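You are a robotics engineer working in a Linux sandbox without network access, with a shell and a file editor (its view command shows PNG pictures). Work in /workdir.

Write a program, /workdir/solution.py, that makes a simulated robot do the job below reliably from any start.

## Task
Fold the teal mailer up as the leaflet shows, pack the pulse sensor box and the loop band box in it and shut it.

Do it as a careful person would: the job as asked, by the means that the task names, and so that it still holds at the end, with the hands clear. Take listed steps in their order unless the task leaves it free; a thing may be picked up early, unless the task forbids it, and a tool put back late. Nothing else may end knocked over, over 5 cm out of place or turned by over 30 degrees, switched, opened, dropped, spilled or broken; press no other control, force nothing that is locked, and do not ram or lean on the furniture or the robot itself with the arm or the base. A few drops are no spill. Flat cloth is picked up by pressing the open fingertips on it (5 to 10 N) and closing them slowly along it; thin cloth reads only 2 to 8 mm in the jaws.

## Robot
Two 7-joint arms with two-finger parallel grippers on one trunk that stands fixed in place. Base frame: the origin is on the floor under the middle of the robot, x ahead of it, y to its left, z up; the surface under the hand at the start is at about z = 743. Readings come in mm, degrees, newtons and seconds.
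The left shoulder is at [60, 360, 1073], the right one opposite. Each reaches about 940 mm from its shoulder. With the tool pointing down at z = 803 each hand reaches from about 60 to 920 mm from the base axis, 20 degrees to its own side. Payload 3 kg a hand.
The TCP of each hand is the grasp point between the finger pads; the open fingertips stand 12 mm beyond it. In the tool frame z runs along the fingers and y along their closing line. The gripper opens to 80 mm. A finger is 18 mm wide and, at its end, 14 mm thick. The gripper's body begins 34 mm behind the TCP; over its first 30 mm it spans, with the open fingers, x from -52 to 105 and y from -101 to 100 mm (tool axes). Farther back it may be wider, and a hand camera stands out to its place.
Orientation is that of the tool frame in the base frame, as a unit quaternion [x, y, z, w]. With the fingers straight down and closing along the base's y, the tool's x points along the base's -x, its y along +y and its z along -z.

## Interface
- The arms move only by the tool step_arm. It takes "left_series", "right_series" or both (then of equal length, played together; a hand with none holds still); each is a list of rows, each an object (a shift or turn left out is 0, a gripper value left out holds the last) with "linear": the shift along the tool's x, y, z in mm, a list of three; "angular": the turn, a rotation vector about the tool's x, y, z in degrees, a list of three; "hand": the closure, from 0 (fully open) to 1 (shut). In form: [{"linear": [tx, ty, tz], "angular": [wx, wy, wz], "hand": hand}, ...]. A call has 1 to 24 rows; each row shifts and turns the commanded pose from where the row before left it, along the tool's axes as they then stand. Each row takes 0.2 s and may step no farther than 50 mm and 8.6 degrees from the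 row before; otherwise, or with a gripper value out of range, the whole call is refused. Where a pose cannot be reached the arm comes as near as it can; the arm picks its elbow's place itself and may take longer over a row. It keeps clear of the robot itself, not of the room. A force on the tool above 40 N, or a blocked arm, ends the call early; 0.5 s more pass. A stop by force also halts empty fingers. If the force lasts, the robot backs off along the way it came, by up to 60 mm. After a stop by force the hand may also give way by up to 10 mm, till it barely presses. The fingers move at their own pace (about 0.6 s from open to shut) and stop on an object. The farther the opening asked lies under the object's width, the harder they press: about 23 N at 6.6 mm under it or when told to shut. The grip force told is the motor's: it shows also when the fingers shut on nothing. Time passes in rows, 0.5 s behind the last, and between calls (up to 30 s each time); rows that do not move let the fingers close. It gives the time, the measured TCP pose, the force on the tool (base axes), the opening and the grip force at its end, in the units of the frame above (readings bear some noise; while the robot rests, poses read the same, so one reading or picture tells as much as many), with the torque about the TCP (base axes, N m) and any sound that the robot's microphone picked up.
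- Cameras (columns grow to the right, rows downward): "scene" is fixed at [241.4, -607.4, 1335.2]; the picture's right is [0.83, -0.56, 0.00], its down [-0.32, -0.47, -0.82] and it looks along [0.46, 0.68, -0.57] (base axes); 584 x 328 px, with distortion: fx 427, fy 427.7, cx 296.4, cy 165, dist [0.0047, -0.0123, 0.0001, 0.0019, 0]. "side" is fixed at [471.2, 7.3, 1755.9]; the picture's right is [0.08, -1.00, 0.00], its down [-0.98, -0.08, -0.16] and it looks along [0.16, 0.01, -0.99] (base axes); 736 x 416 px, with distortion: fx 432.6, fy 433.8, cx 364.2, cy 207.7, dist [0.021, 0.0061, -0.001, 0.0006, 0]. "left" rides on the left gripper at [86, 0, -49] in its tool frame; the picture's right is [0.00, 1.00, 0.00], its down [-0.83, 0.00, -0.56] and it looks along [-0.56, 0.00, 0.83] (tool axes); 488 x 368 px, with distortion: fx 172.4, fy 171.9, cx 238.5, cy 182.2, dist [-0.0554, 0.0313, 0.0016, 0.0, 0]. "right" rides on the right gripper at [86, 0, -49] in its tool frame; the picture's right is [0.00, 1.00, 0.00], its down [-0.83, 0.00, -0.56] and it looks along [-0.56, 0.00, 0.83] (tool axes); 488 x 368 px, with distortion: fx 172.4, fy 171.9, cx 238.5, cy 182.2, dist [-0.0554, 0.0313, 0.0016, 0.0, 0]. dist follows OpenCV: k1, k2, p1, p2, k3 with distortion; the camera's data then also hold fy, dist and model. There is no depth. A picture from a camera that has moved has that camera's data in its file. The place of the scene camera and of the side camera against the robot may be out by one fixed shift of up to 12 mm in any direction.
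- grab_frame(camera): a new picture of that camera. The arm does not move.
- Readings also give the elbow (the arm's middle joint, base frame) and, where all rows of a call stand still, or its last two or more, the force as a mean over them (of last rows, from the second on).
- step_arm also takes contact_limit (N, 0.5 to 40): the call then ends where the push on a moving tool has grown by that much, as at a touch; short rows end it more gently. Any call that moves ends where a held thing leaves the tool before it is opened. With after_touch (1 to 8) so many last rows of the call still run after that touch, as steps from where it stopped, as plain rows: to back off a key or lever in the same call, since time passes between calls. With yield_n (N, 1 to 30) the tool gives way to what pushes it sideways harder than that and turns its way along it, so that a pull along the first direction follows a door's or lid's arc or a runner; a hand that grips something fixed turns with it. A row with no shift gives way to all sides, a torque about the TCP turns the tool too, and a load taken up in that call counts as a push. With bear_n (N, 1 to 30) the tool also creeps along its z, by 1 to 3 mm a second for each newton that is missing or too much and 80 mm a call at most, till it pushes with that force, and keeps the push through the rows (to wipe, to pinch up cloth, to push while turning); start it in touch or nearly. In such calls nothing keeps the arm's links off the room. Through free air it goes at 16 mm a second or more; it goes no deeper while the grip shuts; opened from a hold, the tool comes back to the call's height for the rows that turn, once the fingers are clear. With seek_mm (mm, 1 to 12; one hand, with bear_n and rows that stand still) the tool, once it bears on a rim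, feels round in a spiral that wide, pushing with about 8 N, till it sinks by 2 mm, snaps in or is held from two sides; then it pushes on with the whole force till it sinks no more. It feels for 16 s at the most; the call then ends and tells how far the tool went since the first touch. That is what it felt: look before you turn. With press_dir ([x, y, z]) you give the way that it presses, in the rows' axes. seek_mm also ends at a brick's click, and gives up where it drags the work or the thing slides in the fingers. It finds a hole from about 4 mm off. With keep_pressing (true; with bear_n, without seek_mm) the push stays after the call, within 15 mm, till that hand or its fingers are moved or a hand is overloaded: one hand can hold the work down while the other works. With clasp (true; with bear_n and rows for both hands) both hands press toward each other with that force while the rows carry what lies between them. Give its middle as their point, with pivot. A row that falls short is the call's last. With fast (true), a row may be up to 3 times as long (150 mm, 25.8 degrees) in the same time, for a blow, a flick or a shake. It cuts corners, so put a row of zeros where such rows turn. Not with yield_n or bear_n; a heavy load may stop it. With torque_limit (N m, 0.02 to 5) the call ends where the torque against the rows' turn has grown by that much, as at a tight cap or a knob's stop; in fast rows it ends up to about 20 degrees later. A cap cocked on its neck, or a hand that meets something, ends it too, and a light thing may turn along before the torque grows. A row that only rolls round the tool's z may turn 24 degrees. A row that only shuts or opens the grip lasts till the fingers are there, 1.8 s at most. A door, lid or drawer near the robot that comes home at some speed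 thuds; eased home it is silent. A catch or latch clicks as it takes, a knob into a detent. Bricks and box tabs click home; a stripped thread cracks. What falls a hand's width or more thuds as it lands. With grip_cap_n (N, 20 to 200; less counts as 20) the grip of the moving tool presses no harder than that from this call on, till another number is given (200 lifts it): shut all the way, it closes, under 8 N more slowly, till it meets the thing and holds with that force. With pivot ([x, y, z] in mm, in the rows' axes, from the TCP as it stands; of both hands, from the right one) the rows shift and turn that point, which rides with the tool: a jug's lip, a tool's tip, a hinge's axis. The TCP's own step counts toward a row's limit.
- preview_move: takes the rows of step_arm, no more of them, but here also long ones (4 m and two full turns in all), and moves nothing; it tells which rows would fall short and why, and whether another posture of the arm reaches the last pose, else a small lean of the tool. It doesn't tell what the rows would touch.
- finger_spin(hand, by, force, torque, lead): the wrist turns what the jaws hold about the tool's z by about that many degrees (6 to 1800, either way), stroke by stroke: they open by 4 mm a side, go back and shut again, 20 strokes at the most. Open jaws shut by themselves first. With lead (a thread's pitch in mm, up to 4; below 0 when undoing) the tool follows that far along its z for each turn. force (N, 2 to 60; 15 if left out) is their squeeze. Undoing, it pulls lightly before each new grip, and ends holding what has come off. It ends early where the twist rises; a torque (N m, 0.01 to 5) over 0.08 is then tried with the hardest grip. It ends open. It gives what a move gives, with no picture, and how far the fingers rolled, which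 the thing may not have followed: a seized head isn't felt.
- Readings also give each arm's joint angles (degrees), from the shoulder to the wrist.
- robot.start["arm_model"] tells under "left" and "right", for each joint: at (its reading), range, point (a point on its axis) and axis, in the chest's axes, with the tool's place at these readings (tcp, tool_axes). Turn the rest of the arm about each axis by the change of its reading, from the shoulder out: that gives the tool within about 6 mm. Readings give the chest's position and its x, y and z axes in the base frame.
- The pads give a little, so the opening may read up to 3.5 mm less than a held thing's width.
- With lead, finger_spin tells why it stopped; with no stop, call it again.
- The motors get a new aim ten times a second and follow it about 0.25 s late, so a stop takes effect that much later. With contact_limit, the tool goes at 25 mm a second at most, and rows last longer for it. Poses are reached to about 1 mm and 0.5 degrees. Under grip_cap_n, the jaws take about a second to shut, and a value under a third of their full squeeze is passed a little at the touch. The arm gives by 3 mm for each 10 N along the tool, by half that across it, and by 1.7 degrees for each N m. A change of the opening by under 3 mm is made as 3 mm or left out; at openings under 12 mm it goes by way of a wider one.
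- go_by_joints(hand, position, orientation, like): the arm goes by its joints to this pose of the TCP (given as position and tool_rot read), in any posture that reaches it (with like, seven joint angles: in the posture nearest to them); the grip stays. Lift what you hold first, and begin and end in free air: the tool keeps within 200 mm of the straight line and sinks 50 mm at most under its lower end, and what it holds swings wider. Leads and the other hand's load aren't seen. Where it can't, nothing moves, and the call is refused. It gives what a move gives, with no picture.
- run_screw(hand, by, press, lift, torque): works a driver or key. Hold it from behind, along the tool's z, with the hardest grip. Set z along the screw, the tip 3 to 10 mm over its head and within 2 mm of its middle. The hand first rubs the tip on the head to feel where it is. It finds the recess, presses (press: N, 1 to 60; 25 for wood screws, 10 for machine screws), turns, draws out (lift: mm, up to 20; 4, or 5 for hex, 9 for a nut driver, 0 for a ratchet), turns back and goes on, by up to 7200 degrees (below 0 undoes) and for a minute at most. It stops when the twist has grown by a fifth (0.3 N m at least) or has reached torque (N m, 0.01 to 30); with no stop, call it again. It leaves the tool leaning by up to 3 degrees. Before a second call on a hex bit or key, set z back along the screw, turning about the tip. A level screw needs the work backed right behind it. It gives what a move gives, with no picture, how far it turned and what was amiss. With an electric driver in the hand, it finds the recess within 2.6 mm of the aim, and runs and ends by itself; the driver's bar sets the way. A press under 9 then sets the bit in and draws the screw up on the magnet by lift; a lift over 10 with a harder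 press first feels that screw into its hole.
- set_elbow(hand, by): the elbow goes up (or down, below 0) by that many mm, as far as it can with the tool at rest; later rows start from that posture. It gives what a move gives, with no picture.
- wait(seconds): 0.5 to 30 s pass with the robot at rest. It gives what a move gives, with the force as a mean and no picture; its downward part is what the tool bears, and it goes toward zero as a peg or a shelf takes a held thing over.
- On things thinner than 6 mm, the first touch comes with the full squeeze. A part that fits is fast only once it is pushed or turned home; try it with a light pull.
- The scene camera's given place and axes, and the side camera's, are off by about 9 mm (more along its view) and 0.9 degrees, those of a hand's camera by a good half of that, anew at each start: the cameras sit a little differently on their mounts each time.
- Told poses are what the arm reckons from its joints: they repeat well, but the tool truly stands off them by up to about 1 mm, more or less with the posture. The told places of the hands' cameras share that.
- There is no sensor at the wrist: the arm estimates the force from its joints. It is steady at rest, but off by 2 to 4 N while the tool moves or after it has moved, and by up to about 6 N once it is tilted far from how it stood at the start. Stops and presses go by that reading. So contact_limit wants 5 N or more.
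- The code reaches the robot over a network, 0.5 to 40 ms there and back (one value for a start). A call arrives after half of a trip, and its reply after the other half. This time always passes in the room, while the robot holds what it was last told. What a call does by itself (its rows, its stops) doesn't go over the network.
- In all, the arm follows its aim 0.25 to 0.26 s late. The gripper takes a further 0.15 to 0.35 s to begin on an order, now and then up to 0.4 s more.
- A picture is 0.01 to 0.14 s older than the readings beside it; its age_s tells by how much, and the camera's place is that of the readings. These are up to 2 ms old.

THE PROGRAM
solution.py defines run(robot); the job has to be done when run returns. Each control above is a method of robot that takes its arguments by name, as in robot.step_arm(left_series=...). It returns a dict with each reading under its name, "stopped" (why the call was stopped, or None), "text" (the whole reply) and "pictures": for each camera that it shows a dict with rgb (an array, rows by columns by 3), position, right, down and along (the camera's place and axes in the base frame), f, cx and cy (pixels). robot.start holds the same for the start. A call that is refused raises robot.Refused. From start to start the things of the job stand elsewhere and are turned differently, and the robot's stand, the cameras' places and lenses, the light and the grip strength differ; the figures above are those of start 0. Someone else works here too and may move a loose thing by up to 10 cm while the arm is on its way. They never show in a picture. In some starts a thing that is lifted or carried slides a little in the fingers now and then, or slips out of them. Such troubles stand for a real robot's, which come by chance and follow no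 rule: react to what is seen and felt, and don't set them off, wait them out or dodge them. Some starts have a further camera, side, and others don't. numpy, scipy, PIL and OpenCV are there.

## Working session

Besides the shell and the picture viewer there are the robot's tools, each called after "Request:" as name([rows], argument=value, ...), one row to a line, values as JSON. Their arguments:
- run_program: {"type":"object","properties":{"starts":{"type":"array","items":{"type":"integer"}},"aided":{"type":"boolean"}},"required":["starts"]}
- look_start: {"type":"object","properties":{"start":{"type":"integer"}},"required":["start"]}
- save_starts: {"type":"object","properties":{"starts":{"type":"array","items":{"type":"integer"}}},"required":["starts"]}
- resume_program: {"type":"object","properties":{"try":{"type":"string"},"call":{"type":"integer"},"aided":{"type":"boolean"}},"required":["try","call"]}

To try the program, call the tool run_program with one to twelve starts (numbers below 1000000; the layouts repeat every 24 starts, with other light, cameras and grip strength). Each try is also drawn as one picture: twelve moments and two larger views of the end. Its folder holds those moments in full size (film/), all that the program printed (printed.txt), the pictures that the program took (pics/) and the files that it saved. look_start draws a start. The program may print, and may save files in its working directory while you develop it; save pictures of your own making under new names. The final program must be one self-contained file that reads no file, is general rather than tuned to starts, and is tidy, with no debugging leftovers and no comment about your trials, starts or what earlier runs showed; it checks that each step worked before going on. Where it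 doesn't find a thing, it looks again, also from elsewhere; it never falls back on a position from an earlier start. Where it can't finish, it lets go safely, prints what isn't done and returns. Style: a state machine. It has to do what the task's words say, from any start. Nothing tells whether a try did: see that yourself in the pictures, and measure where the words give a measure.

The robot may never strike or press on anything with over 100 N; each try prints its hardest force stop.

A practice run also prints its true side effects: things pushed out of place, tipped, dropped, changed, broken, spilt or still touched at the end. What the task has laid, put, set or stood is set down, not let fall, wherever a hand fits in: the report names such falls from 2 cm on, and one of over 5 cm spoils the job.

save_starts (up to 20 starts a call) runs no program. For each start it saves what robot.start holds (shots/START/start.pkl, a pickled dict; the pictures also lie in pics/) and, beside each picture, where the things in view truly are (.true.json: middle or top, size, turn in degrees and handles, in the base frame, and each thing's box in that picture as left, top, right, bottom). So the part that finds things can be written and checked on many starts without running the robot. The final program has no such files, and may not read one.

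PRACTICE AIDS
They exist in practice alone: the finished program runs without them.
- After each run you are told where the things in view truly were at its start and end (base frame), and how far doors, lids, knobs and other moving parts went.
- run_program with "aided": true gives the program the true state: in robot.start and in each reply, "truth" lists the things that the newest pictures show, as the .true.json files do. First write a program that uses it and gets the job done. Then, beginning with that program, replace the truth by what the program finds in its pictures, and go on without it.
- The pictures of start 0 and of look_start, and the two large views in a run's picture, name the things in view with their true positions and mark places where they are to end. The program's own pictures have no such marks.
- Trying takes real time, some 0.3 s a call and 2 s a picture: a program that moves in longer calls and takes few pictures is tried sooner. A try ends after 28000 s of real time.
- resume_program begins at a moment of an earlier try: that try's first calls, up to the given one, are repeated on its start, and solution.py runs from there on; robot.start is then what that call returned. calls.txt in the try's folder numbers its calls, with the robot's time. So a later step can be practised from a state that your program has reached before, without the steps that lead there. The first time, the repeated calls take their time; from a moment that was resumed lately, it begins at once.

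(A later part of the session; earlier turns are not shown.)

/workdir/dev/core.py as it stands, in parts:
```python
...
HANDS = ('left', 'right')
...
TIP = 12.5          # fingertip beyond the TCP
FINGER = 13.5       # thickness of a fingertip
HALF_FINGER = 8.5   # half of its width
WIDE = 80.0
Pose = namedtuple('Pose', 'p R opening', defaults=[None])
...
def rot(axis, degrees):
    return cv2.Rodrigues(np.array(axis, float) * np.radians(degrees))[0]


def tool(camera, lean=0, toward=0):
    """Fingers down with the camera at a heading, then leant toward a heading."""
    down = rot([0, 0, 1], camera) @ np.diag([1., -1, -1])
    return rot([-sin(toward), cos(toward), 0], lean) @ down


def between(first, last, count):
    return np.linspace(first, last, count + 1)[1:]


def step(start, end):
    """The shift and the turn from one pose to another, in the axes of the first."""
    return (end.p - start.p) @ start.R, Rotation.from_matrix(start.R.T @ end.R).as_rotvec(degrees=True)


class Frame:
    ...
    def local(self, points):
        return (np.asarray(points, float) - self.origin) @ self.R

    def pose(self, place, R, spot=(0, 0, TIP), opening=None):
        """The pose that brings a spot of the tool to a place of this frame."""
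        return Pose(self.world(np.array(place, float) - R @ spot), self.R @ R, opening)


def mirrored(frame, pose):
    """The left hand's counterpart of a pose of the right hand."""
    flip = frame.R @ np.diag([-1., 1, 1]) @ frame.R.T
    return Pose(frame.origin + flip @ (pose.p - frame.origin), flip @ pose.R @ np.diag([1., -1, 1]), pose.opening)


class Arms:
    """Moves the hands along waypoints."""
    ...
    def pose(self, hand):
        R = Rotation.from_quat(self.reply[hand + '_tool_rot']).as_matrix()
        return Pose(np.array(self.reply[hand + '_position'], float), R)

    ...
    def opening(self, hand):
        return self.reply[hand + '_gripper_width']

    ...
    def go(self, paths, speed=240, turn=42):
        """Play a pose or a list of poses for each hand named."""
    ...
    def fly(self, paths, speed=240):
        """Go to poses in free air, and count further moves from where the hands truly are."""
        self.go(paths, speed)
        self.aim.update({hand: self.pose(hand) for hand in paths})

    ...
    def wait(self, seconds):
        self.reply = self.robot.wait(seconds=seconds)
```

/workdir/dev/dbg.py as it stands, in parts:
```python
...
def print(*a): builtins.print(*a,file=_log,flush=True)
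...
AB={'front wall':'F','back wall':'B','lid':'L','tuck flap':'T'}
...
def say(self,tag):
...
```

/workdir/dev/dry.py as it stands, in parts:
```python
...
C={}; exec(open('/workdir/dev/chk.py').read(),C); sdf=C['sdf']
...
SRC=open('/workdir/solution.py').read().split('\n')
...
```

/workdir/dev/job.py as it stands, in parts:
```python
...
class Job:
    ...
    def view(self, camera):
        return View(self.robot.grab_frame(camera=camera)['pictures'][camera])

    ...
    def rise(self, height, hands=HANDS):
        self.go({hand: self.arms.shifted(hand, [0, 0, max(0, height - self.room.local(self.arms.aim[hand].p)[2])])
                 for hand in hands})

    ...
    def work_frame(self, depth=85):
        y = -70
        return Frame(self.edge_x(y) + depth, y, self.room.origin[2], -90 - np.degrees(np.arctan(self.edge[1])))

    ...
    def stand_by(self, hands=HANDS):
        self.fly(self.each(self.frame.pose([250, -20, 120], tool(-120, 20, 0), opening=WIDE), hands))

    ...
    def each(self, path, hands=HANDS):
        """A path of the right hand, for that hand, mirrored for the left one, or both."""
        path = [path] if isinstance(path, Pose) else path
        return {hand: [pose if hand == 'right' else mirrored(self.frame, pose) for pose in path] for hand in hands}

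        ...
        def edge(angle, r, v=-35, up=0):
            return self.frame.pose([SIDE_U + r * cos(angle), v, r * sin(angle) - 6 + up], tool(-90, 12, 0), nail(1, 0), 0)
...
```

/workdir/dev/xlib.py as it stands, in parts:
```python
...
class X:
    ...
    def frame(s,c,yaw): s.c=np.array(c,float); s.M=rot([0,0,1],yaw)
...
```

```bash
cd /workdir
cat > dev/x3.py <<'E'
def crease_ears(self):
    A=self.arms; A.aim={h:A.pose(h) for h in HANDS}
    def push(u, opening, w=36): return self.frame.pose([u, 0, w], tool(180, 69, 0), opening=opening)
    def st(t): self.view('side'); self.say(t)
    st('=caught')
    for u in (82,70): self.go(self.each(push(u,36)),speed=25); st(f'={u}')
    self.view('right'); A.wait(25); st('=held')
    for u in (82,95,110): self.go(self.each(push(u,36)),speed=25); st(f'={u}')
Job.crease_ears=crease_ears
E
dev/mk x3.py 047_start0 crease_ears
```

```text
resume 047_start0 call 116
```

Request:
resume_program(try="047_start0", call=118, aided=true)

```text
start 0: the program ran to its end; ended at 269 s after 14 calls; force stops 0; side effects: member box right front ear is still touched; member box right back ear is still touched; picture: runs/048_start0/film.png
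truly, at the start (base frame, mm): teal mailer middle [568.0, 10.0, 745.0], turned -70.0 degrees; pulse sensor box middle [747.0, 370.0, 752.0], turned -172.0 degrees; teal mailer inside top [572.0, 12.0, 746.0], turned -70.0 degrees; loop band box middle [621.0, -292.0, 752.0], turned -76.0 degrees; teal mailer right front ear middle [527.0, -131.0, 745.0], turned to -0.0 degrees (shut 90.0, open 0.0); teal mailer right outer wall middle [611.0, -111.0, 745.0], turned to -0.0 degrees (shut 90.0, open 0.0); teal mailer right wall top middle [622.0, -143.0, 745.0], turned to 0.0 degrees (shut 90.0, open 0.0); teal mailer left inner wall middle [502.0, 195.0, 745.0], turned to 0.0 degrees (shut 90.0, open 0.0); teal mailer right inner wall middle [633.0, -174.0, 745.0], turned to 0.0 degrees (shut 90.0, open 0.0); teal mailer front wall middle [486.0, -18.0, 745.0], turned to 0.0 degrees (shut 90.0, open 0.0); teal mailer left wall top middle [514.0, 164.0, 745.0], turned to 0.0 degrees (shut 90.0, open 0.0); teal mailer left outer wall middle [525.0, 132.0, 745.0], turned to -0.0 degrees (shut 90.0, open 0.0); teal mailer left front ear middle [447.0, 95.0, 745.0], turned to -0.0 degrees (shut 90.0, open 0.0); teal mailer right back ear middle [689.0, -74.0, 745.0], turned to 0.0 degrees (shut 90.0, open 0.0); teal mailer left back ear middle [609.0, 152.0, 745.0], turned to 0.0 degrees (shut 90.0, open 0.0); teal mailer back wall middle [650.0, 40.0, 745.0], turned to -0.0 degrees (shut 90.0, open 0.0)
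truly, at the end (base frame, mm): teal mailer middle [527.0, -79.0, 745.0], turned -89.0 degrees; pulse sensor box middle [555.0, 421.0, 752.0], turned 180.0 degrees; teal mailer inside top [531.0, -79.0, 746.0], turned -89.0 degrees; teal mailer left outer wall middle [524.0, 50.0, 745.0], turned to 0.2 degrees (shut 90.0, open 0.0); teal mailer right outer wall middle [529.0, -208.0, 745.0], turned to 0.2 degrees (shut 90.0, open 0.0); teal mailer right back ear middle [569.0, -173.0, 780.0], turned to 89.4 degrees (shut 90.0, open 0.0); teal mailer right front ear middle [490.0, -174.0, 779.0], turned to 90.0 degrees (shut 90.0, open 0.0); teal mailer left wall top middle [523.0, 84.0, 745.0], turned to -0.2 degrees (shut 90.0, open 0.0); teal mailer left front ear middle [485.0, 23.0, 779.0], turned to 73.6 degrees (shut 90.0, open 0.0); teal mailer left back ear middle [566.0, 24.0, 780.0], turned to 74.2 degrees (shut 90.0, open 0.0); teal mailer right wall top middle [530.0, -241.0, 745.0], turned to -0.3 degrees (shut 90.0, open 0.0); teal mailer left inner wall middle [523.0, 117.0, 745.0], turned to 0.2 degrees (shut 90.0, open 0.0); teal mailer right inner wall middle [531.0, -275.0, 745.0], turned to -0.2 degrees (shut 90.0, open 0.0); teal mailer right lid wing middle [616.0, -186.0, 858.0], turned to 0.0 degrees (shut 90.0, open 0.0); teal mailer left lid wing middle [611.0, 33.0, 858.0], turned to 0.0 degrees (shut 90.0, open 0.0); teal mailer back wall middle [591.0, -77.0, 775.0], turned to 74.6 degrees (shut 90.0, open 0.0)
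truly, parts that move: teal mailer right front ear turns from 90 (shut) to 0 (open) degrees: -0 at the start, -0 to 146 on the way, 90 at the end; teal mailer right outer wall turns from 90 (shut) to 0 (open) degrees: -0 at the start, -0 to 0.4 on the way, 0.2 at the end; teal mailer right wall top turns from 90 (shut) to 0 (open) degrees: 0 at the start, -0.3 to 0 on the way, -0.3 at the end; teal mailer left inner wall turns from 90 (shut) to 0 (open) degrees: 0 at the start, 0 to 0.2 on the way, 0.2 at the end; teal mailer right inner wall turns from 90 (shut) to 0 (open) degrees: 0 at the start, -0.2 to 0 on the way, -0.2 at the end; teal mailer front wall turns from 90 (shut) to 0 (open) degrees: 0 at the start, 0 to 86.1 on the way, 76.9 at the end; teal mailer left wall top turns from 90 (shut) to 0 (open) degrees: 0 at the start, -0.2 to 0 on the way, -0.2 at the end; teal mailer left outer wall turns from 90 (shut) to 0 (open) degrees: -0 at the start, -0 to 0.2 on the way, 0.2 at the end
```

```bash
cd /workdir && dev/log; cp runs/048_start0/pics/*right.png /tmp/a.png
```

```text
# 048_start0
116 == crease_ears t=238 at [527. -68.] -89 llag 145.9,17.3,-91.8 rlag -148.3,25.6,-90.6 | F86 B84 lf97 lb97 rf96 rb96
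117 =caught | F86 B84 lf97 lb97 rf96 rb96
119 =82 llag -0.9,-0.9,-0.8 | F89 B85 lf122 lb120 rf126 rb124
121 =70 | moved 10,-0,-0 y1 t0 | F86 B84 lf125 lb126 rf146 rb144
124 =held | moved 10,-0,-0 y1 t0 | F86 B84 lf124 lb125 rf146 rb144
126 =82 | moved 14,-0,-0 y1 t0 | F79 B77 lf95 lb96 rf136 rb133
128 =95 | moved 14,-0,-0 y1 t0 | F77 B75 lf79 lb79 rf120 rb118
130 =110 llag 0.9,-1.0,-0.3 | moved 11,-0,-0 y0 t0 | F77 B75 lf74 lb74 rf90 rb90
```

View /tmp/a.png

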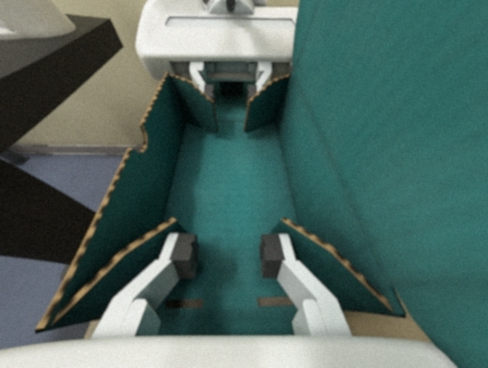

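```bash
cd /workdir
dev/rep core.py <<'E'
class Frame:
=====
def blend(starts, ends, count):
    """So many even rows from one pose of each hand to another."""
    steps = {hand: step(starts[hand], end) for hand, end in ends.items()}
    return [{hand: Pose(starts[hand].p + starts[hand].R @ shift * part, starts[hand].R @ rot(twist, part),
                        ends[hand].opening) for hand, (shift, twist) in steps.items()}
            for part in between(0, 1, max(1, int(np.ceil(count - 1e-6))))]


def lowest(pose, opening):
    """The height of the lowest corner of a hand."""
    corners = [(x * HALF_FINGER, y * (opening / 2 + FINGER), TIP) for x in (-1, 1) for y in (-1, 1)]
    corners += [(x * 21, y * 102, -40) for x in (-1, 1) for y in (-1, 1)] + [(-52, 0, -44), (95, 0, -50)]
    return pose.p[2] + min(corners @ pose.R[2])


class Frame:
#####
        self.reply = robot.start
=====
        self.reply = robot.start
        self.table = 755
#####
    def rows(self, paths, speed, turn):
        """The poses of the hands for each row along the paths; near the table they sink slowly."""
        widest = {hand: max(self.opening(hand), *(pose.opening or 0 for pose in path)) for hand, path in paths.items()}
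        rows = [self.aim]
        for k in range(max(map(len, paths.values()))):
            goals = {hand: path[min(k, len(path) - 1)] for hand, path in paths.items()}
            seconds = max(max(np.linalg.norm(step(rows[-1][hand], goal), axis=1) / (speed, turn))
                          for hand, goal in goals.items())
            for row in blend(rows[-1], goals, seconds / 0.2):
                heights = [[min(lowest(at[hand], widest[hand]), self.table + 25) for at in (rows[-1], row)] for hand in row]
                rows += blend(rows[-1], row, max(before - after for before, after in heights) / 5)
        return rows[1:]
E
dev/rep job.py <<'E'
        self.go(self.each([push(140, 36), push(170, 36, 70)]), speed=60)
=====
        self.go(self.each([push(72, 26), push(78, 16), push(95, 4), push(110, 4)]), speed=12)
        self.go(self.each([push(140, 4), push(170, 4, 70)]))
#####
    def overhang_sides(self):
        """Push the flat side flaps by their far edges, till their front part is over the table's edge."""
        def behind(frame, v, w):
            pose = frame.pose([196, v, w], tool(-120, 0, 0), (HALF_FINGER, -FINGER, TIP), 0)
            return {'left': mirrored(frame, pose), 'right': pose}
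        self.go(behind(self.frame, 62, 60))
        self.fly(behind(self.frame, 62, 6))
        self.go(behind(self.frame, 60, 0.3), speed=6)
        self.go(behind(self.work_frame(10), 50, 0.3), speed=35)
        self.say('pushed')
        self.go(behind(self.work_frame(10), 56, 6), speed=35)
        self.rise(60)
        self.stand_by()
        self.view('side')
        self.look()
        return 'raise_sides'
#####
        self.fly(self.each([edge(0, 140, up=50), edge(0, 140, up=10)]))
=====
        self.go(self.each(edge(0, 140, up=70)))
        self.fly(self.each(edge(0, 140, up=18)))
E
dev/rep dbg.py <<'E'
        spy.T={**m['T'],**spy.T}
=====
        job.arms.table=job.room.origin[2]
        spy.T={**m['T'],**spy.T}
#####
self.room=Frame(0,0,m['foot_top_z'][0])
=====
self.room=Frame(0,0,m['foot_top_z'][0]); self.arms.table=self.room.origin[2]
E
dev/mk 044_start0 crease_ears;  python3 dev/dry.py 2>/dev/null | tail -20; python3 -c "
exec(open('dev/chk.py').read())
R=tool(-120)
for s in(-1,1): print(s,R@[8.5,s*13.5,0])"
```

```text
resume 044_start0 call 116
rb40?
132 == raise_sides t=50 at [527. -68.] -89 | F85? B84? lf39? lb40? rf36? rb40?
Trouble('the side walls stay flat')
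-1 [  7.4 -14.1   0. ]
1 [-15.9  -0.6   0. ]
```

Request:
resume_program(try="044_start0", call=116, aided=true)

```text
start 0: the program ran to its end; ended at 278 s after 11 calls; force stops 1, the hardest at 47 N; side effects: member box right side is still touched; member box left inner is still touched; picture: runs/049_start0/film.png
truly, at the start (base frame, mm): teal mailer middle [568.0, 10.0, 745.0], turned -70.0 degrees; pulse sensor box middle [747.0, 370.0, 752.0], turned -172.0 degrees; teal mailer inside top [572.0, 12.0, 746.0], turned -70.0 degrees; loop band box middle [621.0, -292.0, 752.0], turned -76.0 degrees; teal mailer right front ear middle [527.0, -131.0, 745.0], turned to -0.0 degrees (shut 90.0, open 0.0); teal mailer right outer wall middle [611.0, -111.0, 745.0], turned to -0.0 degrees (shut 90.0, open 0.0); teal mailer right wall top middle [622.0, -143.0, 745.0], turned to 0.0 degrees (shut 90.0, open 0.0); teal mailer left inner wall middle [502.0, 195.0, 745.0], turned to 0.0 degrees (shut 90.0, open 0.0); teal mailer right inner wall middle [633.0, -174.0, 745.0], turned to 0.0 degrees (shut 90.0, open 0.0); teal mailer front wall middle [486.0, -18.0, 745.0], turned to 0.0 degrees (shut 90.0, open 0.0); teal mailer left wall top middle [514.0, 164.0, 745.0], turned to 0.0 degrees (shut 90.0, open 0.0); teal mailer left outer wall middle [525.0, 132.0, 745.0], turned to -0.0 degrees (shut 90.0, open 0.0); teal mailer left front ear middle [447.0, 95.0, 745.0], turned to -0.0 degrees (shut 90.0, open 0.0); teal mailer right back ear middle [689.0, -74.0, 745.0], turned to 0.0 degrees (shut 90.0, open 0.0); teal mailer left back ear middle [609.0, 152.0, 745.0], turned to 0.0 degrees (shut 90.0, open 0.0); teal mailer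 back wall middle [650.0, 40.0, 745.0], turned to -0.0 degrees (shut 90.0, open 0.0)
truly, at the end (base frame, mm): teal mailer middle [575.0, -69.0, 800.0], turned -90.0 degrees; pulse sensor box middle [555.0, 421.0, 752.0], turned 180.0 degrees; teal mailer inside top [577.0, -69.0, 796.0], turned -90.0 degrees; loop band box middle [539.0, -467.0, 752.0], turned 0.0 degrees; teal mailer left inner wall middle [575.0, 128.0, 800.0], turned to -0.1 degrees (shut 90.0, open 0.0); teal mailer right wall top middle [573.0, -231.0, 800.0], turned to -1.5 degrees (shut 90.0, open 0.0); teal mailer right inner wall middle [571.0, -265.0, 799.0], turned to -1.5 degrees (shut 90.0, open 0.0); teal mailer right back ear middle [618.0, -175.0, 767.0], turned to 62.8 degrees (shut 90.0, open 0.0); teal mailer right outer wall middle [574.0, -198.0, 800.0], turned to -0.8 degrees (shut 90.0, open 0.0); teal mailer left wall top middle [575.0, 94.0, 800.0], turned to -0.3 degrees (shut 90.0, open 0.0); teal mailer left outer wall middle [575.0, 60.0, 800.0], turned to 0.2 degrees (shut 90.0, open 0.0); teal mailer right front ear middle [597.0, -169.0, 846.0], turned to 77.4 degrees (shut 90.0, open 0.0); teal mailer left back ear middle [618.0, 33.0, 769.0], turned to 74.6 degrees (shut 90.0, open 0.0); teal mailer right lid wing middle [705.0, -178.0, 746.0], turned to 1.0 degrees (shut 90.0, open 0.0); teal mailer left front ear middle [598.0, 23.0, 846.0], turned to 97.9 degrees (shut 90.0, open 0.0); teal mailer left lid wing middle [706.0, 41.0, 746.0], turned to 1.4 degrees (shut 90.0, open 0.0)
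truly, parts that move: teal mailer right front ear turns from 90 (shut) to 0 (open) degrees: -0 at the start, -0 to 130.5 on the way, 77.4 at the end; teal mailer right outer wall turns from 90 (shut) to 0 (open) degrees: -0 at the start, -0.8 to 0.6 on the way, -0.8 at the end; teal mailer right wall top turns from 90 (shut) to 0 (open) degrees: 0 at the start, -1.5 to 0 on the way, -1.5 at the end; teal mailer left inner wall turns from 90 (shut) to 0 (open) degrees: 0 at the start, -0.1 to 0.2 on the way, -0.1 at the end; teal mailer right inner wall turns from 90 (shut) to 0 (open) degrees: 0 at the start, -1.5 to 0 on the way, -1.5 at the end; teal mailer front wall turns from 90 (shut) to 0 (open) degrees: 0 at the start, 0 to 83.4 on the way, 77.3 at the end; teal mailer left wall top turns from 90 (shut) to 0 (open) degrees: 0 at the start, -0.3 to 0 on the way, -0.3 at the end; teal mailer left outer wall turns from 90 (shut) to 0 (open) degrees: -0 at the start, -0 to 0.3 on the way, 0.2 at the end
```

```bash
cd /workdir && dev/log
```

```text
# 049_start0
116 == crease_ears t=233 at [527. -68.] -89 | F85 B84 lf39 lb40 rf36 rb40
118 caught llag -1.2,0.7,0.0 rlag 1.7,-0.4,0.6 | moved -1,17,-0 y1 t0 | F83 lf103 lb95 rf93 rb90
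119 pushed rlag 0.6,-0.2,1.2 | moved -16,15,1 y0 t1 | lf164 lb129 rf130 rb106
120 held | moved -16,14,1 y0 t1 | 
124 == overhang_sides t=274 at [537. -49.] -89 | F77 B78 lf98 lb75 rf78 rb63
  ! 127 stops so far: 1, the hardest at 47 N | stopped in row 5 (right hand): the force on the tool passed its limit at 47 N (the readings are from after the stop); the commanded pose is now the measured one
Trouble('a move ended early: stopped in row 5 (right hand): the force on the tool passed its limit at 47 N (the readings are from after the stop); the commanded pose is now the measured one')
127 ABORT | moved 21,38,55 y-1 t75 | 
[ 22.  36.  -0. 116.   4.  28.  49.] [  3.  34.   9. 120.  -4.  29.  42.]
```

```bash
cd /workdir && dev/rep dry.py <<'E'
near=99; bad=None
=====
near=99; bad=None; hit={}
        fr=sys._getframe()
        while fr and not isinstance(fr.f_locals.get('self'),Job): fr=fr.f_back
        J=fr.f_locals['self']; ANGS={**J.angles,**eval(os.environ.get('A','{}'))}
#####
                if e>2 and (not
=====
                for kk,d in C['clear'](ANGS,Pose(J.frame.local(s.P[h][0]),J.frame.R.T@s.P[h][1]),s.o[h]).items():
                    if d<4 and not(kk[0]=='finger' and kk[1].split()[-1] in('floor','top')) and d<hit.get(h[0]+kk[0]+'-'+AB.get(kk[1],kk[1]),9): hit[h[0]+kk[0]+'-'+AB.get(kk[1],kk[1])]=round(d)
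                if e>2 and (not
#####
        if near<22 or bad: builtins.print(fr.f_code.co_name,SRC[fr.f_lineno-1].strip()[:70],f'| near {near:.0f}'*int(near<22),bad or '')
=====
        hit=' '.join(f'{a}:{b}' for a,b in hit.items() if a[0]=='r' or len(S)==1 or 'each' not in SRC[fr.f_lineno-1])
        if near<15 or bad or hit: builtins.print(fr.f_code.co_name,SRC[fr.f_lineno-1].strip().replace('self.','')[:50],f'| near {near:.0f}'*int(near<15),bad or '','|',hit)
E
python3 dev/dry.py 2>/dev/null | tail -20
dev/rep job.py <<'E'
        self.go(self.each([push(137, 76), push(128, 52), push(116, 36), push(95, 36)]), speed=40)
=====
        self.go(self.each([push(128, WIDE), push(128, 58), push(120, 58), push(120, 36), push(95, 36)]), speed=40)
#####
        self.go(self.each([push(72, 26), push(78, 16), push(95, 4), push(110, 4)]), speed=12)
        self.go(self.each([push(140, 4), push(170, 4, 70)]))
=====
        self.go(self.each([push(70, 24), push(78, 24), push(78, 13), push(110, 13)]), speed=25)
        self.go(self.each([push(140, 13), push(170, 13, 70)]))
#####
            pose = frame.pose([196, v, w], tool(-120, 0, 0), (HALF_FINGER, -FINGER, TIP), 0)
=====
            pose = frame.pose([205, v, w], tool(180, 28, 0), (-HALF_FINGER, -FINGER, TIP), 0)
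E
dev/mk 044_start0 crease_ears;  python3 dev/dry.py 2>/dev/null | tail -20
```

```text
crease_ears go(each([push(137, 76), push(128, 52), push(116, 3   | rfinger-rf:-6 rfinger-rb:-7 rbody-rf:4
crease_ears go(each(push(70, 36)), speed=25)   | rfinger-rf:-5 rbody-rf:-13 rfinger-rb:-6 rbody-rb:-13
crease_ears go(each([push(72, 26), push(78, 16), push(95, 4),    | rbody-rf:-12 rbody-rb:-12 rfinger-rb:2 rfinger-rf:4
overhang_sides go(behind(frame, 62, 60))   | lbody-lw:-4 rbody-rw:-4
overhang_sides go(behind(work_frame(10), 50, 0.3), speed=35)   | lfinger-li:-1 rfinger-ri:-1 lbody-lw:-21 rbody-rw:-21 lbody-B:-4 lbody-L:1 lbody-lb:-15 rbody-B:-2 rbody-rb:-13
overhang_sides go(behind(work_frame(10), 56, 6), speed=35)   | lbody-lb:-9 lbody-lw:1 lfinger-li:2 rbody-rb:-6 rfinger-ri:1
rise go({hand: arms.shifted(hand, [0, 0, max(0, height    | lbody-lw:3
raise_sides go(each(edge(0, 125)), speed=10)   | rfinger-ri:-1
raise_sides go(each([edge(3, 125), edge(7, 124.5)]), speed=8)   | rfinger-ri:-1
raise_sides go(each(edge(a, r, 55)), speed=30)   | rbody-rw:-7
raise_sides go(each(edge(a, r, 55)), speed=30)   | rbody-rw:-7
raise_sides go(each(edge(a, r, 55)), speed=30)   | rbody-rw:-4 rbody-L:-3 rbody-T:-3 rfinger-rw:3
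raise_sides go(each([edge(a, 121, 55) for a in (60, 45, 30)] +   | rbody-L:-3 rbody-T:-3 rbody-rw:-7
rb40?
132 == raise_sides t=50 at [527. -68.] -89 | F85? B84? lf39? lb40? rf36? rb40?
Trouble('the side walls stay flat')
resume 044_start0 call 116
crease_ears go(each([push(128, WIDE), push(128, 58), push(120,   | rfinger-rf:-7 rfinger-rb:-7 rbody-rf:4
crease_ears go(each(push(70, 36)), speed=25)   | rfinger-rf:-5 rbody-rf:-13 rfinger-rb:-6 rbody-rb:-13
crease_ears go(each([push(70, 24), push(78, 24), push(78, 13),   | rbody-rf:-13 rbody-rb:-13 rfinger-rb:-2 rfinger-rf:-1
overhang_sides fly(behind(frame, 62, 6))   | lcam-lw:-4 rcam-rw:-4
overhang_sides go(behind(frame, 60, 0.3), speed=6)   | lcam-lw:-4 rcam-rw:-4
overhang_sides go(behind(work_frame(10), 50, 0.3), speed=35)   | lcam-lw:-4 rcam-rw:-3 rfinger-ri:-1 lfinger-li:-1
overhang_sides go(behind(work_frame(10), 56, 6), speed=35)   | lfinger-li:3 rfinger-ri:2
raise_sides go(each(edge(0, 125)), speed=10)   | rfinger-ri:-1
raise_sides go(each([edge(3, 125), edge(7, 124.5)]), speed=8)   | rfinger-ri:-1
raise_sides go(each(edge(a, r, 55)), speed=30)   | rbody-rw:-7
raise_sides go(each(edge(a, r, 55)), speed=30)   | rbody-rw:-7
raise_sides go(each(edge(a, r, 55)), speed=30)   | rbody-rw:-4 rbody-L:-3 rbody-T:-3 rfinger-rw:3
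raise_sides go(each([edge(a, 121, 55) for a in (60, 45, 30)] +   | rbody-L:-3 rbody-T:-3 rbody-rw:-7
rb40?
132 == raise_sides t=51 at [527. -68.] -89 | F85? B84? lf39? lb40? rf36? rb40?
Trouble('the side walls stay flat')
```

```bash
cd /workdir && sed -i 's/tool(180, 28, 0), (-HALF/tool(180, 42, 0), (-HALF/' dev/job.py && dev/mk 044_start0 crease_ears;  python3 dev/dry.py 2>/dev/null | grep overhang
```

```text
resume 044_start0 call 116
overhang_sides go(behind(work_frame(10), 50, 0.3), speed=35)   | rfinger-ri:-1 lfinger-li:-1
overhang_sides go(behind(work_frame(10), 56, 6), speed=35)   | lfinger-li:3 rfinger-ri:2
```

Request:
resume_program(try="044_start0", call=116, aided=true)

```text
start 0: the program ran to its end; ended at 354 s after 60 calls; force stops 0; side effects: none; picture: runs/050_start0/film.png
truly, at the start (base frame, mm): teal mailer middle [568.0, 10.0, 745.0], turned -70.0 degrees; pulse sensor box middle [747.0, 370.0, 752.0], turned -172.0 degrees; teal mailer inside top [572.0, 12.0, 746.0], turned -70.0 degrees; loop band box middle [621.0, -292.0, 752.0], turned -76.0 degrees; teal mailer right front ear middle [527.0, -131.0, 745.0], turned to -0.0 degrees (shut 90.0, open 0.0); teal mailer right outer wall middle [611.0, -111.0, 745.0], turned to -0.0 degrees (shut 90.0, open 0.0); teal mailer right wall top middle [622.0, -143.0, 745.0], turned to 0.0 degrees (shut 90.0, open 0.0); teal mailer left inner wall middle [502.0, 195.0, 745.0], turned to 0.0 degrees (shut 90.0, open 0.0); teal mailer right inner wall middle [633.0, -174.0, 745.0], turned to 0.0 degrees (shut 90.0, open 0.0); teal mailer front wall middle [486.0, -18.0, 745.0], turned to 0.0 degrees (shut 90.0, open 0.0); teal mailer left wall top middle [514.0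, 164.0, 745.0], turned to 0.0 degrees (shut 90.0, open 0.0); teal mailer left outer wall middle [525.0, 132.0, 745.0], turned to -0.0 degrees (shut 90.0, open 0.0); teal mailer left front ear middle [447.0, 95.0, 745.0], turned to -0.0 degrees (shut 90.0, open 0.0); teal mailer right back ear middle [689.0, -74.0, 745.0], turned to 0.0 degrees (shut 90.0, open 0.0); teal mailer left back ear middle [609.0, 152.0, 745.0], turned to 0.0 degrees (shut 90.0, open 0.0); teal mailer back wall middle [650.0, 40.0, 745.0], turned to -0.0 degrees (shut 90.0, open 0.0)
truly, at the end (base frame, mm): teal mailer middle [540.0, -78.0, 745.0], turned -92.0 degrees; pulse sensor box middle [555.0, 421.0, 752.0], turned 180.0 degrees; teal mailer inside top [544.0, -78.0, 746.0], turned -92.0 degrees; loop band box middle [539.0, -467.0, 752.0], turned 0.0 degrees; teal mailer right wall top middle [535.0, -216.0, 795.0], turned to 36.3 degrees (shut 90.0, open 0.0); teal mailer right inner wall middle [536.0, -191.0, 814.0], turned to 62.2 degrees (shut 90.0, open 0.0); teal mailer left wall top middle [546.0, 59.0, 796.0], turned to 42.8 degrees (shut 90.0, open 0.0); teal mailer left inner wall middle [545.0, 31.0, 810.0], turned to 64.9 degrees (shut 90.0, open 0.0); teal mailer right lid wing middle [611.0, -190.0, 860.0], turned to 0.0 degrees (shut 90.0, open 0.0); teal mailer right outer wall middle [536.0, -196.0, 768.0], turned to 49.2 degrees (shut 90.0, open 0.0); teal mailer right front ear middle [500.0, -174.0, 778.0], turned to 82.0 degrees (shut 90.0, open 0.0); teal mailer left outer wall middle [545.0, 40.0, 769.0], turned to 50.8 degrees (shut 90.0, open 0.0); teal mailer left lid wing middle [620.0, 29.0, 860.0], turned to 0.0 degrees (shut 90.0, open 0.0); teal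 mailer right back ear middle [573.0, -177.0, 778.0], turned to 81.9 degrees (shut 90.0, open 0.0); teal mailer left front ear middle [508.0, 23.0, 778.0], turned to 79.5 degrees (shut 90.0, open 0.0); teal mailer left back ear middle [581.0, 20.0, 778.0], turned to 79.3 degrees (shut 90.0, open 0.0)
truly, parts that move: teal mailer right front ear turns from 90 (shut) to 0 (open) degrees: -0 at the start, -0 to 138.3 on the way, 82 at the end; teal mailer right outer wall turns from 90 (shut) to 0 (open) degrees: -0 at the start, -0 to 89.6 on the way, 49.2 at the end; teal mailer right wall top turns from 90 (shut) to 0 (open) degrees: 0 at the start, -0.3 to 69.8 on the way, 36.3 at the end; teal mailer left inner wall turns from 90 (shut) to 0 (open) degrees: 0 at the start, 0 to 119.7 on the way, 64.9 at the end; teal mailer right inner wall turns from 90 (shut) to 0 (open) degrees: 0 at the start, -0.2 to 114.2 on the way, 62.2 at the end; teal mailer front wall turns from 90 (shut) to 0 (open) degrees: 0 at the start, 0 to 87 on the way, 81 at the end; teal mailer left wall top turns from 90 (shut) to 0 (open) degrees: 0 at the start, -0.2 to 75.1 on the way, 42.8 at the end; teal mailer left outer wall turns from 90 (shut) to 0 (open) degrees: -0 at the start, -0 to 91.1 on the way, 50.8 at the end
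```

```bash
cd /workdir && dev/log
```

```text
# 050_start0
116 == crease_ears t=233 at [527. -68.] -89 | F85 B84 lf39 lb40 rf36 rb40
118 caught llag -1.0,0.7,-0.1 rlag 1.3,0.6,0.5 | moved 1,2,-0 y0 t0 | lf94 lb94 rf97 rb95
119 pushed | moved 3,-0,-0 y0 t0 | F87 lf134 lb134 rf138 rb139
120 held | moved 3,-0,-0 y0 t0 | 
124 == overhang_sides t=275 at [526. -71.] -89 | F80 B77 lf79 lb79 rf82 rb82
128 pushed | moved -2,-80,-0 y-2 t0 | 
132 == raise_sides t=288 at [446. -70.] -91 | F80 B77 lf79 lb79 rf82 rb82
135 down | 
136 squeezed llag -2.6,0.3,-0.2 rlag 1.9,0.5,0.3 | 
137 pried llag -2.2,-0.2,0.6 rlag 1.9,1.4,0.8 | lo2 lt5 li5 ro3 rt4 ri4
138 carried | moved 0,90,-0 y0 t0 | B76 lt9 li8 ro0 rt9 ri9
139 raised llag -1.2,0.3,0.6 | moved 0,91,-0 y0 t0 | lt13 li13 ro2 rt13 ri12
140 raised rlag 0.4,0.7,0.6 | moved -1,90,-0 y0 t0 | lo7 lt27 li17 ro8 rt27 ri16
141 raised llag 1.0,-0.2,0.8 | moved -1,90,-0 y0 t0 | lo23 lt38 ro23 rt36
142 raised rlag -1.0,0.9,0.9 | moved -1,90,-0 y1 t0 | lo44 lt42 li15 ro43 rt43 ri14
145 == roll_sides t=312 at [536. -71.] -91 | F80 B76 lf79 lb79 lo18 lt20 li5 rf82 rb82 ro18 rt20 ri4
147 =upright | moved -3,-2,1 y0 t1 | F80? B76? lf84 lb83 lo71 lt33 li11 rf83 rb82 ro66 rt36 ri11
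148 over | moved -3,1,-0 y0 t0 | lf88 lb87 lo83 rf86 rb86 ro78 rt34
149 over | moved -4,1,-0 y0 t0 | lo87 lt42 li14 rb87 ro83 rt43 ri14
150 over | moved -4,1,-0 y0 t0 | lf90 lb93 lt57 li18 rt63
151 level llag -0.2,-0.2,1.2 rlag 0.1,0.5,1.9 | moved -3,1,-0 y1 t0 | lf97 lb101 lo91 lt66 li26 rf93 rb97 ro89 rt70 ri22
154 pinch llag 0.5,-1.1,0.2 rlag 0.1,0.3,1.1 | moved -0,1,-0 y1 t0 | lf91 lb94 lo88 lt70 rf90 rb94 rt63 ri46
155 pinch rlag -0.7,0.4,1.2 | rb89 rt57 ri80
156 pinch rlag -1.5,0.8,3.9 rgrip 29.2/3N | moved -1,2,-0 y0 t0 | lf89 lb92 rt50 ri100
157 pinch rlag -2.6,0.2,4.1 rgrip 24.1/12N | moved -0,2,-0 y0 t0 | B77 lb90 lo86 lt72 rt47 ri109
158 pinch rlag -2.5,0.3,3.1 rgrip 21.1/21N | moved 2,2,-0 y0 t0 | lb88 ri114
159 pinch rgrip 20.1/19N | moved 3,2,-0 y0 t0 | lt74
161 open | moved 5,2,-0 y0 t0 | lo84 ri100
165 pinch | moved 1,3,-0 y0 t0 | lo87 lt70 li40 rf82? rb82? ro50 rt37 ri63
166 pinch | moved -0,3,-0 y0 t0 | B79 lt66 li71
167 pinch | moved 1,3,-0 y0 t0 | lt62 li92
168 pinch lgrip 21.1/3N | moved -0,3,-0 y0 t0 | lo89 lt60 li103
169 pinch lgrip 15.3/5N | moved -0,3,-0 y0 t0 | li112
170 pinch lgrip 9.2/11N | moved -0,3,-0 y0 t0 | B81 lb90 li120
172 open | moved -9,3,-0 y0 t0 | lt54 li94
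176 == pack t=354 at [540. -78.] -92 | F81 B81 lf80 lb79 lo51 lt43 li65 rf82 rb82 ro49 rt36 ri62
```

```bash
cd /workdir; ls; ls dev; wc -l dev/*.py
```

```text
dev
pics
runs
shots
solution.py
start0
view
cam.py
chk.py
core.py
dbg.py
dry.py
e1.py
e2.py
eyes.py
geo.py
handv.py
job.py
log
m.py
mk
model.py
mont.py
o2.py
ortho.py
rep
sum.py
tops.py
tops2.py
trace.py
tri.py
up.py
x1.py
x2.py
x3.py
xlib.py
   12 dev/cam.py
   26 dev/chk.py
  182 dev/core.py
   73 dev/dbg.py
   58 dev/dry.py
   29 dev/e1.py
   48 dev/e2.py
   43 dev/eyes.py
   20 dev/geo.py
   17 dev/handv.py
  363 dev/job.py
   15 dev/m.py
   63 dev/model.py
   12 dev/mont.py
   13 dev/o2.py
   19 dev/ortho.py
   11 dev/sum.py
   14 dev/tops.py
   14 dev/tops2.py
   10 dev/trace.py
   10 dev/tri.py
    4 dev/up.py
   15 dev/x1.py
   13 dev/x2.py
    9 dev/x3.py
   66 dev/xlib.py
 1159 total
```

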